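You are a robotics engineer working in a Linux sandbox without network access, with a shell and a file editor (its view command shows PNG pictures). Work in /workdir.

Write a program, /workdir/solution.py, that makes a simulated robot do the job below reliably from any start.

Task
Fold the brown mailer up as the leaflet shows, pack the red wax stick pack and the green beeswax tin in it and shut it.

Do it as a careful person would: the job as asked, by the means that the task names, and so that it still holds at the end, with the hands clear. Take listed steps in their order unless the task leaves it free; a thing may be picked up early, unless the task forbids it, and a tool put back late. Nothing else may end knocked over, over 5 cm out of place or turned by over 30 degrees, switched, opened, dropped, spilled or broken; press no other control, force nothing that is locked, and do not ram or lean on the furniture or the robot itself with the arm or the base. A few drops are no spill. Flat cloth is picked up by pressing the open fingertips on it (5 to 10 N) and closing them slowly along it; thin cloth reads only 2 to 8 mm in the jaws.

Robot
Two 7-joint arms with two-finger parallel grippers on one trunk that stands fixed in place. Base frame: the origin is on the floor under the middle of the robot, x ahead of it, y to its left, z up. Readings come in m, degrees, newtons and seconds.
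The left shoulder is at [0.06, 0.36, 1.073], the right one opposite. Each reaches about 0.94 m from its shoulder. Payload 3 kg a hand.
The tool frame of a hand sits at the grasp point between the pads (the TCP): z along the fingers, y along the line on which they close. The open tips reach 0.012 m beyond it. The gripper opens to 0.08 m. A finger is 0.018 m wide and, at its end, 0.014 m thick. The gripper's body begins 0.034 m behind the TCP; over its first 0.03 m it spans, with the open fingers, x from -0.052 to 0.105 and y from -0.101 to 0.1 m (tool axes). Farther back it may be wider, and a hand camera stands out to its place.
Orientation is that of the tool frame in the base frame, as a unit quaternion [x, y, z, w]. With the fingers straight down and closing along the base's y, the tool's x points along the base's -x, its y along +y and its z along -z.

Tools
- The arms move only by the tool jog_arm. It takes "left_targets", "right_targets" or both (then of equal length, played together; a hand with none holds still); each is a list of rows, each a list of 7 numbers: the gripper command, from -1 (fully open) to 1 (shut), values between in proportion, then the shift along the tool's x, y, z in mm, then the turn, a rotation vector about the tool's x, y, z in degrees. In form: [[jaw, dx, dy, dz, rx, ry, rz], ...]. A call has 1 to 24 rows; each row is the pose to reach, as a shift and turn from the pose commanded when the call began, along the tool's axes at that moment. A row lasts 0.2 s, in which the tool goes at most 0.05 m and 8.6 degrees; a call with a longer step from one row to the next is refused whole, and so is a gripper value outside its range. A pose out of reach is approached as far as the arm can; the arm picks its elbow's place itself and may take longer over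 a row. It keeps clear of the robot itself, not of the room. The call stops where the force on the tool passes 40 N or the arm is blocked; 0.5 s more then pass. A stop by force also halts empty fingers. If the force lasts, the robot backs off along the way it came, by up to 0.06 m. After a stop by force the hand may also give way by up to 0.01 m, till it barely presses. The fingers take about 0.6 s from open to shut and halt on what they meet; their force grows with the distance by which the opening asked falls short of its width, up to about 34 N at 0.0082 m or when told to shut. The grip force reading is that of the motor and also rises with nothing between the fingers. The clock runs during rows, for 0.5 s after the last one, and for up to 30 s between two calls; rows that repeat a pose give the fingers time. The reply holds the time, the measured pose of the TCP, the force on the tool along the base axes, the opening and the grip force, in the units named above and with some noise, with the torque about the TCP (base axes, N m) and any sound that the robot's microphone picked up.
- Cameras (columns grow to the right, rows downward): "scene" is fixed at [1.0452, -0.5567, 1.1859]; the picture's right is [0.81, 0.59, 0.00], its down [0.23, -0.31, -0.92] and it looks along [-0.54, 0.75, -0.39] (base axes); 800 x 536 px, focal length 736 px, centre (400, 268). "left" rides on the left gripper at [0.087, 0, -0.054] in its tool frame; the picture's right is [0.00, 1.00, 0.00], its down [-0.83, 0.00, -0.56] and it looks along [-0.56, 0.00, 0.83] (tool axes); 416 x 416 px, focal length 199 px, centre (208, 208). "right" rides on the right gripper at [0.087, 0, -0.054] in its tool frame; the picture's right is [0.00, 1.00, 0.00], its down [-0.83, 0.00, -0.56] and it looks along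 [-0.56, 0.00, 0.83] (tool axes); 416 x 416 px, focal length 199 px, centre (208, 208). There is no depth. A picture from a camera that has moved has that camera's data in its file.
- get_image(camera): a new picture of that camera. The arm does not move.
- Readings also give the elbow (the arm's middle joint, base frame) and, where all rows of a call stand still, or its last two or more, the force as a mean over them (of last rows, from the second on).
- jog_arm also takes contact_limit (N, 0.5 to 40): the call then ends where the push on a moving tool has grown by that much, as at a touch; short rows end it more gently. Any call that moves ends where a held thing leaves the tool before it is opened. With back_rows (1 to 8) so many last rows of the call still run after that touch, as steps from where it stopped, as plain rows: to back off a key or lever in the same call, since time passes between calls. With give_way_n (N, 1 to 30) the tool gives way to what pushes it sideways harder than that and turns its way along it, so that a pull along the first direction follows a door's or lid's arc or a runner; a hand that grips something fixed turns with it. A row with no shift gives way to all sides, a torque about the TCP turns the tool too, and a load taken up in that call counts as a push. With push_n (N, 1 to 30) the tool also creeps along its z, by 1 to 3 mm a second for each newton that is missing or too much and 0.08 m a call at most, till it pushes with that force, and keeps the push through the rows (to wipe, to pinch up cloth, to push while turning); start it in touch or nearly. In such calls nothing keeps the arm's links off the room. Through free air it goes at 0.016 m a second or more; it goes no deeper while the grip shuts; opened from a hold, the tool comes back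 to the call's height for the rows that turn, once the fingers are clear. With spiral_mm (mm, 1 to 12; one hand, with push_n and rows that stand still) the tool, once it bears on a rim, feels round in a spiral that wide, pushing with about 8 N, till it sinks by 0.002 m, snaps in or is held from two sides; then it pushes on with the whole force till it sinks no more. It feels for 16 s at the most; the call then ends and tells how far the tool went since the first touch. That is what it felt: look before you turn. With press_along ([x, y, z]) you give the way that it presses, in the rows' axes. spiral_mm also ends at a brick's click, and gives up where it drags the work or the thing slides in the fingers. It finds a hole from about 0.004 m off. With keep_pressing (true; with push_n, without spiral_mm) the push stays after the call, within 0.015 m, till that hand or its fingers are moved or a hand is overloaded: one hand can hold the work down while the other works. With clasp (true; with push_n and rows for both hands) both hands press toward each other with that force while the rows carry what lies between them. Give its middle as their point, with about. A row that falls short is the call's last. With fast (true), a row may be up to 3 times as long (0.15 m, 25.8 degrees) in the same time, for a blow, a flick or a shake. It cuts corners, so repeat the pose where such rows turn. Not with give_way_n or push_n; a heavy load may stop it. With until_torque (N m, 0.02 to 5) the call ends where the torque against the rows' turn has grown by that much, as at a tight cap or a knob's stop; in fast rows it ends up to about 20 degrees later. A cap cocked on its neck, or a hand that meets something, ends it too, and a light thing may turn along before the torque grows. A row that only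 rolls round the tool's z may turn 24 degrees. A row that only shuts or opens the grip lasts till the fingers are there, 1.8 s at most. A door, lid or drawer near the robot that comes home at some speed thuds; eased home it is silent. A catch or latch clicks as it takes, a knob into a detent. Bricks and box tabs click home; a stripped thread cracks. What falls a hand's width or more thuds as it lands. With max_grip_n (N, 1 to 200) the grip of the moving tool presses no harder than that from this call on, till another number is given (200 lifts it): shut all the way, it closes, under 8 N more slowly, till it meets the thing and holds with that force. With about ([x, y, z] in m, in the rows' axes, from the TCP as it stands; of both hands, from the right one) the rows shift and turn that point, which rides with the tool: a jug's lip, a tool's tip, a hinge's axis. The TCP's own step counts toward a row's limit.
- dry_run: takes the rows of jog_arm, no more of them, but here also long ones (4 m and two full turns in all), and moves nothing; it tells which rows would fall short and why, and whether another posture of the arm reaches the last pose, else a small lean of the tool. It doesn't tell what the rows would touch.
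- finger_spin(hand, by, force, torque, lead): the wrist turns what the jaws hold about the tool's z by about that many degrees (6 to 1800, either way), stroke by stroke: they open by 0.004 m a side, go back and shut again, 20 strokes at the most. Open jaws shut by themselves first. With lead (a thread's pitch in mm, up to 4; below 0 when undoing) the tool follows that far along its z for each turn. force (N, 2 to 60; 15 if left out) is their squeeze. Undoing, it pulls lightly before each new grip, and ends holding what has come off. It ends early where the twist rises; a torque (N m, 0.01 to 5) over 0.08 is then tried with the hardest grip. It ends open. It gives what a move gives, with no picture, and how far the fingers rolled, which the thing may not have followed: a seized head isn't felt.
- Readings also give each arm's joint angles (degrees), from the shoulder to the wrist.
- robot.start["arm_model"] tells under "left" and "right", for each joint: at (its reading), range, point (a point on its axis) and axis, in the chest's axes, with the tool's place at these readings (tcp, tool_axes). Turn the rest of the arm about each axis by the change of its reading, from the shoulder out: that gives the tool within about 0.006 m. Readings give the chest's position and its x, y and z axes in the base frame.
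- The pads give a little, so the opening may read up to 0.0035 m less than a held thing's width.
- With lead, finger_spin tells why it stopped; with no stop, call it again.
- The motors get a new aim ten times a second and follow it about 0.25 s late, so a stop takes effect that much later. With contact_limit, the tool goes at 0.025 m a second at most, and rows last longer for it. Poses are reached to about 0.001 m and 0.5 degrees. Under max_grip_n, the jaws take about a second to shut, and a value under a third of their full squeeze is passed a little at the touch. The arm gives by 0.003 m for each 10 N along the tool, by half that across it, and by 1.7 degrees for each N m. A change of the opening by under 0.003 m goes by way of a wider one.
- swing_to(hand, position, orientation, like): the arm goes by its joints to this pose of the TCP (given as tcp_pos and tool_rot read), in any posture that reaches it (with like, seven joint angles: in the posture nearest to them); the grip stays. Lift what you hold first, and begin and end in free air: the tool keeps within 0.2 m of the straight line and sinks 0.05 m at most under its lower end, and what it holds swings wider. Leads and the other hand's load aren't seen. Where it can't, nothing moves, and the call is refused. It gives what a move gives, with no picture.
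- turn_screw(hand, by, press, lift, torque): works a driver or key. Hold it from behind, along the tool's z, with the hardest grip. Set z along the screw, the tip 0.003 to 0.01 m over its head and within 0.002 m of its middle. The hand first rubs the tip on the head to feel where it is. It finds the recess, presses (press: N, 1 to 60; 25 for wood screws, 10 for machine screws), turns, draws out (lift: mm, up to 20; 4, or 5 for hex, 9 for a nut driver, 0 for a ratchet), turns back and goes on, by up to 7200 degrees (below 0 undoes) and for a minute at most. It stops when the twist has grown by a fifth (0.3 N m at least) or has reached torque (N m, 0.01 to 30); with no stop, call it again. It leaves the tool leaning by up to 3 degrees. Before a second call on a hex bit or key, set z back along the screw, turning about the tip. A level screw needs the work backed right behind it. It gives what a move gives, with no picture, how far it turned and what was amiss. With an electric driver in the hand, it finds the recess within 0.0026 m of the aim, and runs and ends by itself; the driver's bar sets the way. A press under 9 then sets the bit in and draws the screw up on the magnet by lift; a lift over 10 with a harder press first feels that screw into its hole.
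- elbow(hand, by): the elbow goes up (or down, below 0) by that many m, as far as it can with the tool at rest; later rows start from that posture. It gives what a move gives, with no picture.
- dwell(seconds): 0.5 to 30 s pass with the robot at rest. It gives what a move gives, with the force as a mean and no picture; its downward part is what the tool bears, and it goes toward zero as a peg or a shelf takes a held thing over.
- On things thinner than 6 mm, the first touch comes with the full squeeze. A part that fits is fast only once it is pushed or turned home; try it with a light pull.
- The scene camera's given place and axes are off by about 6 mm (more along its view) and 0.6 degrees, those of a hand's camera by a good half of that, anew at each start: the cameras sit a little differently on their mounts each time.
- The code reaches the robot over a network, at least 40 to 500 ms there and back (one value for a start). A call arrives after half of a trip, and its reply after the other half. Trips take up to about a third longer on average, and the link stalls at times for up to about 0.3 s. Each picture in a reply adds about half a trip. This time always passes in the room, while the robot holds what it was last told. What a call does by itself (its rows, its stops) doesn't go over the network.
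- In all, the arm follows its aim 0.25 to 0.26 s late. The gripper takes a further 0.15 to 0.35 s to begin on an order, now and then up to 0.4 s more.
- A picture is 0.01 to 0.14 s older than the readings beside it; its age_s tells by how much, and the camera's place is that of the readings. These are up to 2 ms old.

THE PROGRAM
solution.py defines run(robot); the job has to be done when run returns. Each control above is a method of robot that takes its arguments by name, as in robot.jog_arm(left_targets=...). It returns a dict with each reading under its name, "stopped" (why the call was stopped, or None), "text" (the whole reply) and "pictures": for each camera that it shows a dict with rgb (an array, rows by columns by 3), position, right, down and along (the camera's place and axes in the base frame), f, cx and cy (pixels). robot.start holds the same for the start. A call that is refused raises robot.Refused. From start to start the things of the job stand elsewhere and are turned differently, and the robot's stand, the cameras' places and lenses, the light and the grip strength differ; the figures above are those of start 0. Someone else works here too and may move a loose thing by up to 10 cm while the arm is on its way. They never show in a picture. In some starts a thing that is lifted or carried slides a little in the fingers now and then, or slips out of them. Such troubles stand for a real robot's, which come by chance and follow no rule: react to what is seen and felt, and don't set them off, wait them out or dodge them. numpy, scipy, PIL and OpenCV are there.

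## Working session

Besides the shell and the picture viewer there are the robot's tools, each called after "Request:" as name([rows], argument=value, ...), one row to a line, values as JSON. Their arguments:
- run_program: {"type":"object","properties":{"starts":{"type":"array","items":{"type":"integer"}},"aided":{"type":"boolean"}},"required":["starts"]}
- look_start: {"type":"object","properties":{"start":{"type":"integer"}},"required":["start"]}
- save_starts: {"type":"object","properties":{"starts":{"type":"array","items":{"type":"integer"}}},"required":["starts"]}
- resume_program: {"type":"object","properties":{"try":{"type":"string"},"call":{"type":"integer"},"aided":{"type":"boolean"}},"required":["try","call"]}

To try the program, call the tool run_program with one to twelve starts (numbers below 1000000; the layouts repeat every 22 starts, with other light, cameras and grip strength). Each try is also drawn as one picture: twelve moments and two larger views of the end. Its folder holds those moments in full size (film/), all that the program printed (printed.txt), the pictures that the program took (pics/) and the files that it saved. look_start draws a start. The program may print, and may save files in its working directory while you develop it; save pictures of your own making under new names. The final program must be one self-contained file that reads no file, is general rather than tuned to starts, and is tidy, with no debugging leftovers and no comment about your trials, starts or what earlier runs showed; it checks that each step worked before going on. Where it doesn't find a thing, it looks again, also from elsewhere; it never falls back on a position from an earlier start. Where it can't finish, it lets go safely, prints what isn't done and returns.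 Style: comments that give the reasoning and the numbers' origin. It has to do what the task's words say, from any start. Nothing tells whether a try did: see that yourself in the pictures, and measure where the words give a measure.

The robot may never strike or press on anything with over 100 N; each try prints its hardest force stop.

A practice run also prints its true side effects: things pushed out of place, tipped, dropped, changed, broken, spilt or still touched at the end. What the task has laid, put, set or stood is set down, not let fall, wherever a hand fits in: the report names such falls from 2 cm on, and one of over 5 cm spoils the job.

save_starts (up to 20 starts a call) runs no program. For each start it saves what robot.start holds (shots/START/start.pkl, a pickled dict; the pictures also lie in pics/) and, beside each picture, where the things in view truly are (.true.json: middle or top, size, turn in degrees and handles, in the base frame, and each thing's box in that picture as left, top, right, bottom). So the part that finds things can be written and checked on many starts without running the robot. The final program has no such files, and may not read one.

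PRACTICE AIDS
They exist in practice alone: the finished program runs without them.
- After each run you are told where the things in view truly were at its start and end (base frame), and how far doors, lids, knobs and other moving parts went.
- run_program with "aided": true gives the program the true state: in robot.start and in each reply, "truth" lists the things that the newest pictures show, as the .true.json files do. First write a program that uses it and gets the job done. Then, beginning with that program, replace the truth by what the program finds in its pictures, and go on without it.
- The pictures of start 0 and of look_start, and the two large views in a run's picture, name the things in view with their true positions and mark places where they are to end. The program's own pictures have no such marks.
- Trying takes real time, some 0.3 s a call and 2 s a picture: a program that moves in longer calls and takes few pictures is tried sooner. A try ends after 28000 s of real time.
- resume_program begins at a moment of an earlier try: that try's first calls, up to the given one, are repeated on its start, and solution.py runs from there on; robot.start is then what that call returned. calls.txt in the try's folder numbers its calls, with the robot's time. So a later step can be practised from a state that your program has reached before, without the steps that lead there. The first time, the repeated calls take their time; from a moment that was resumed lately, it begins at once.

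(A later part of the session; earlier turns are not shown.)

View /tmp/m107b.png

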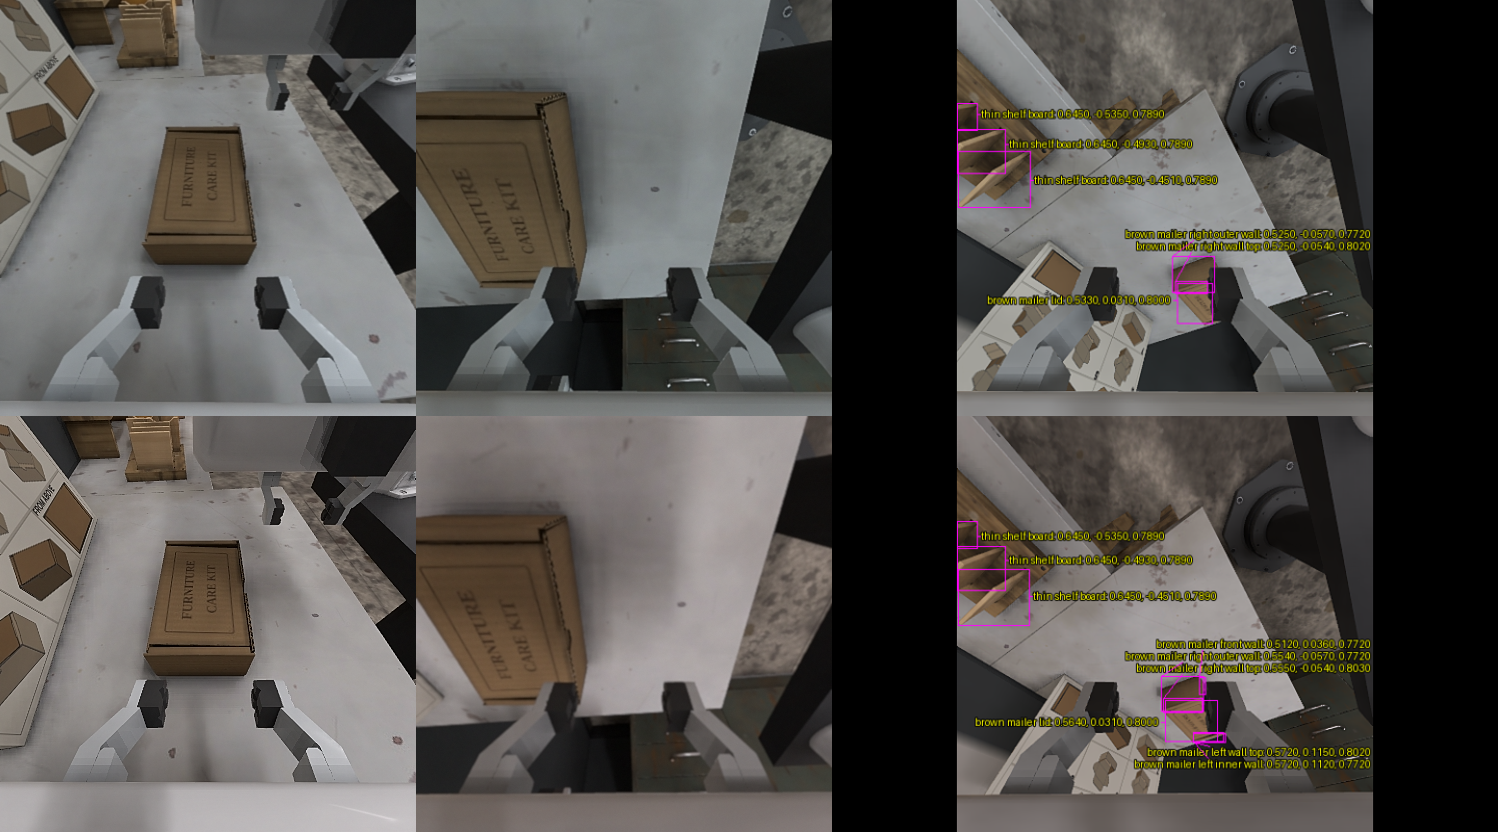

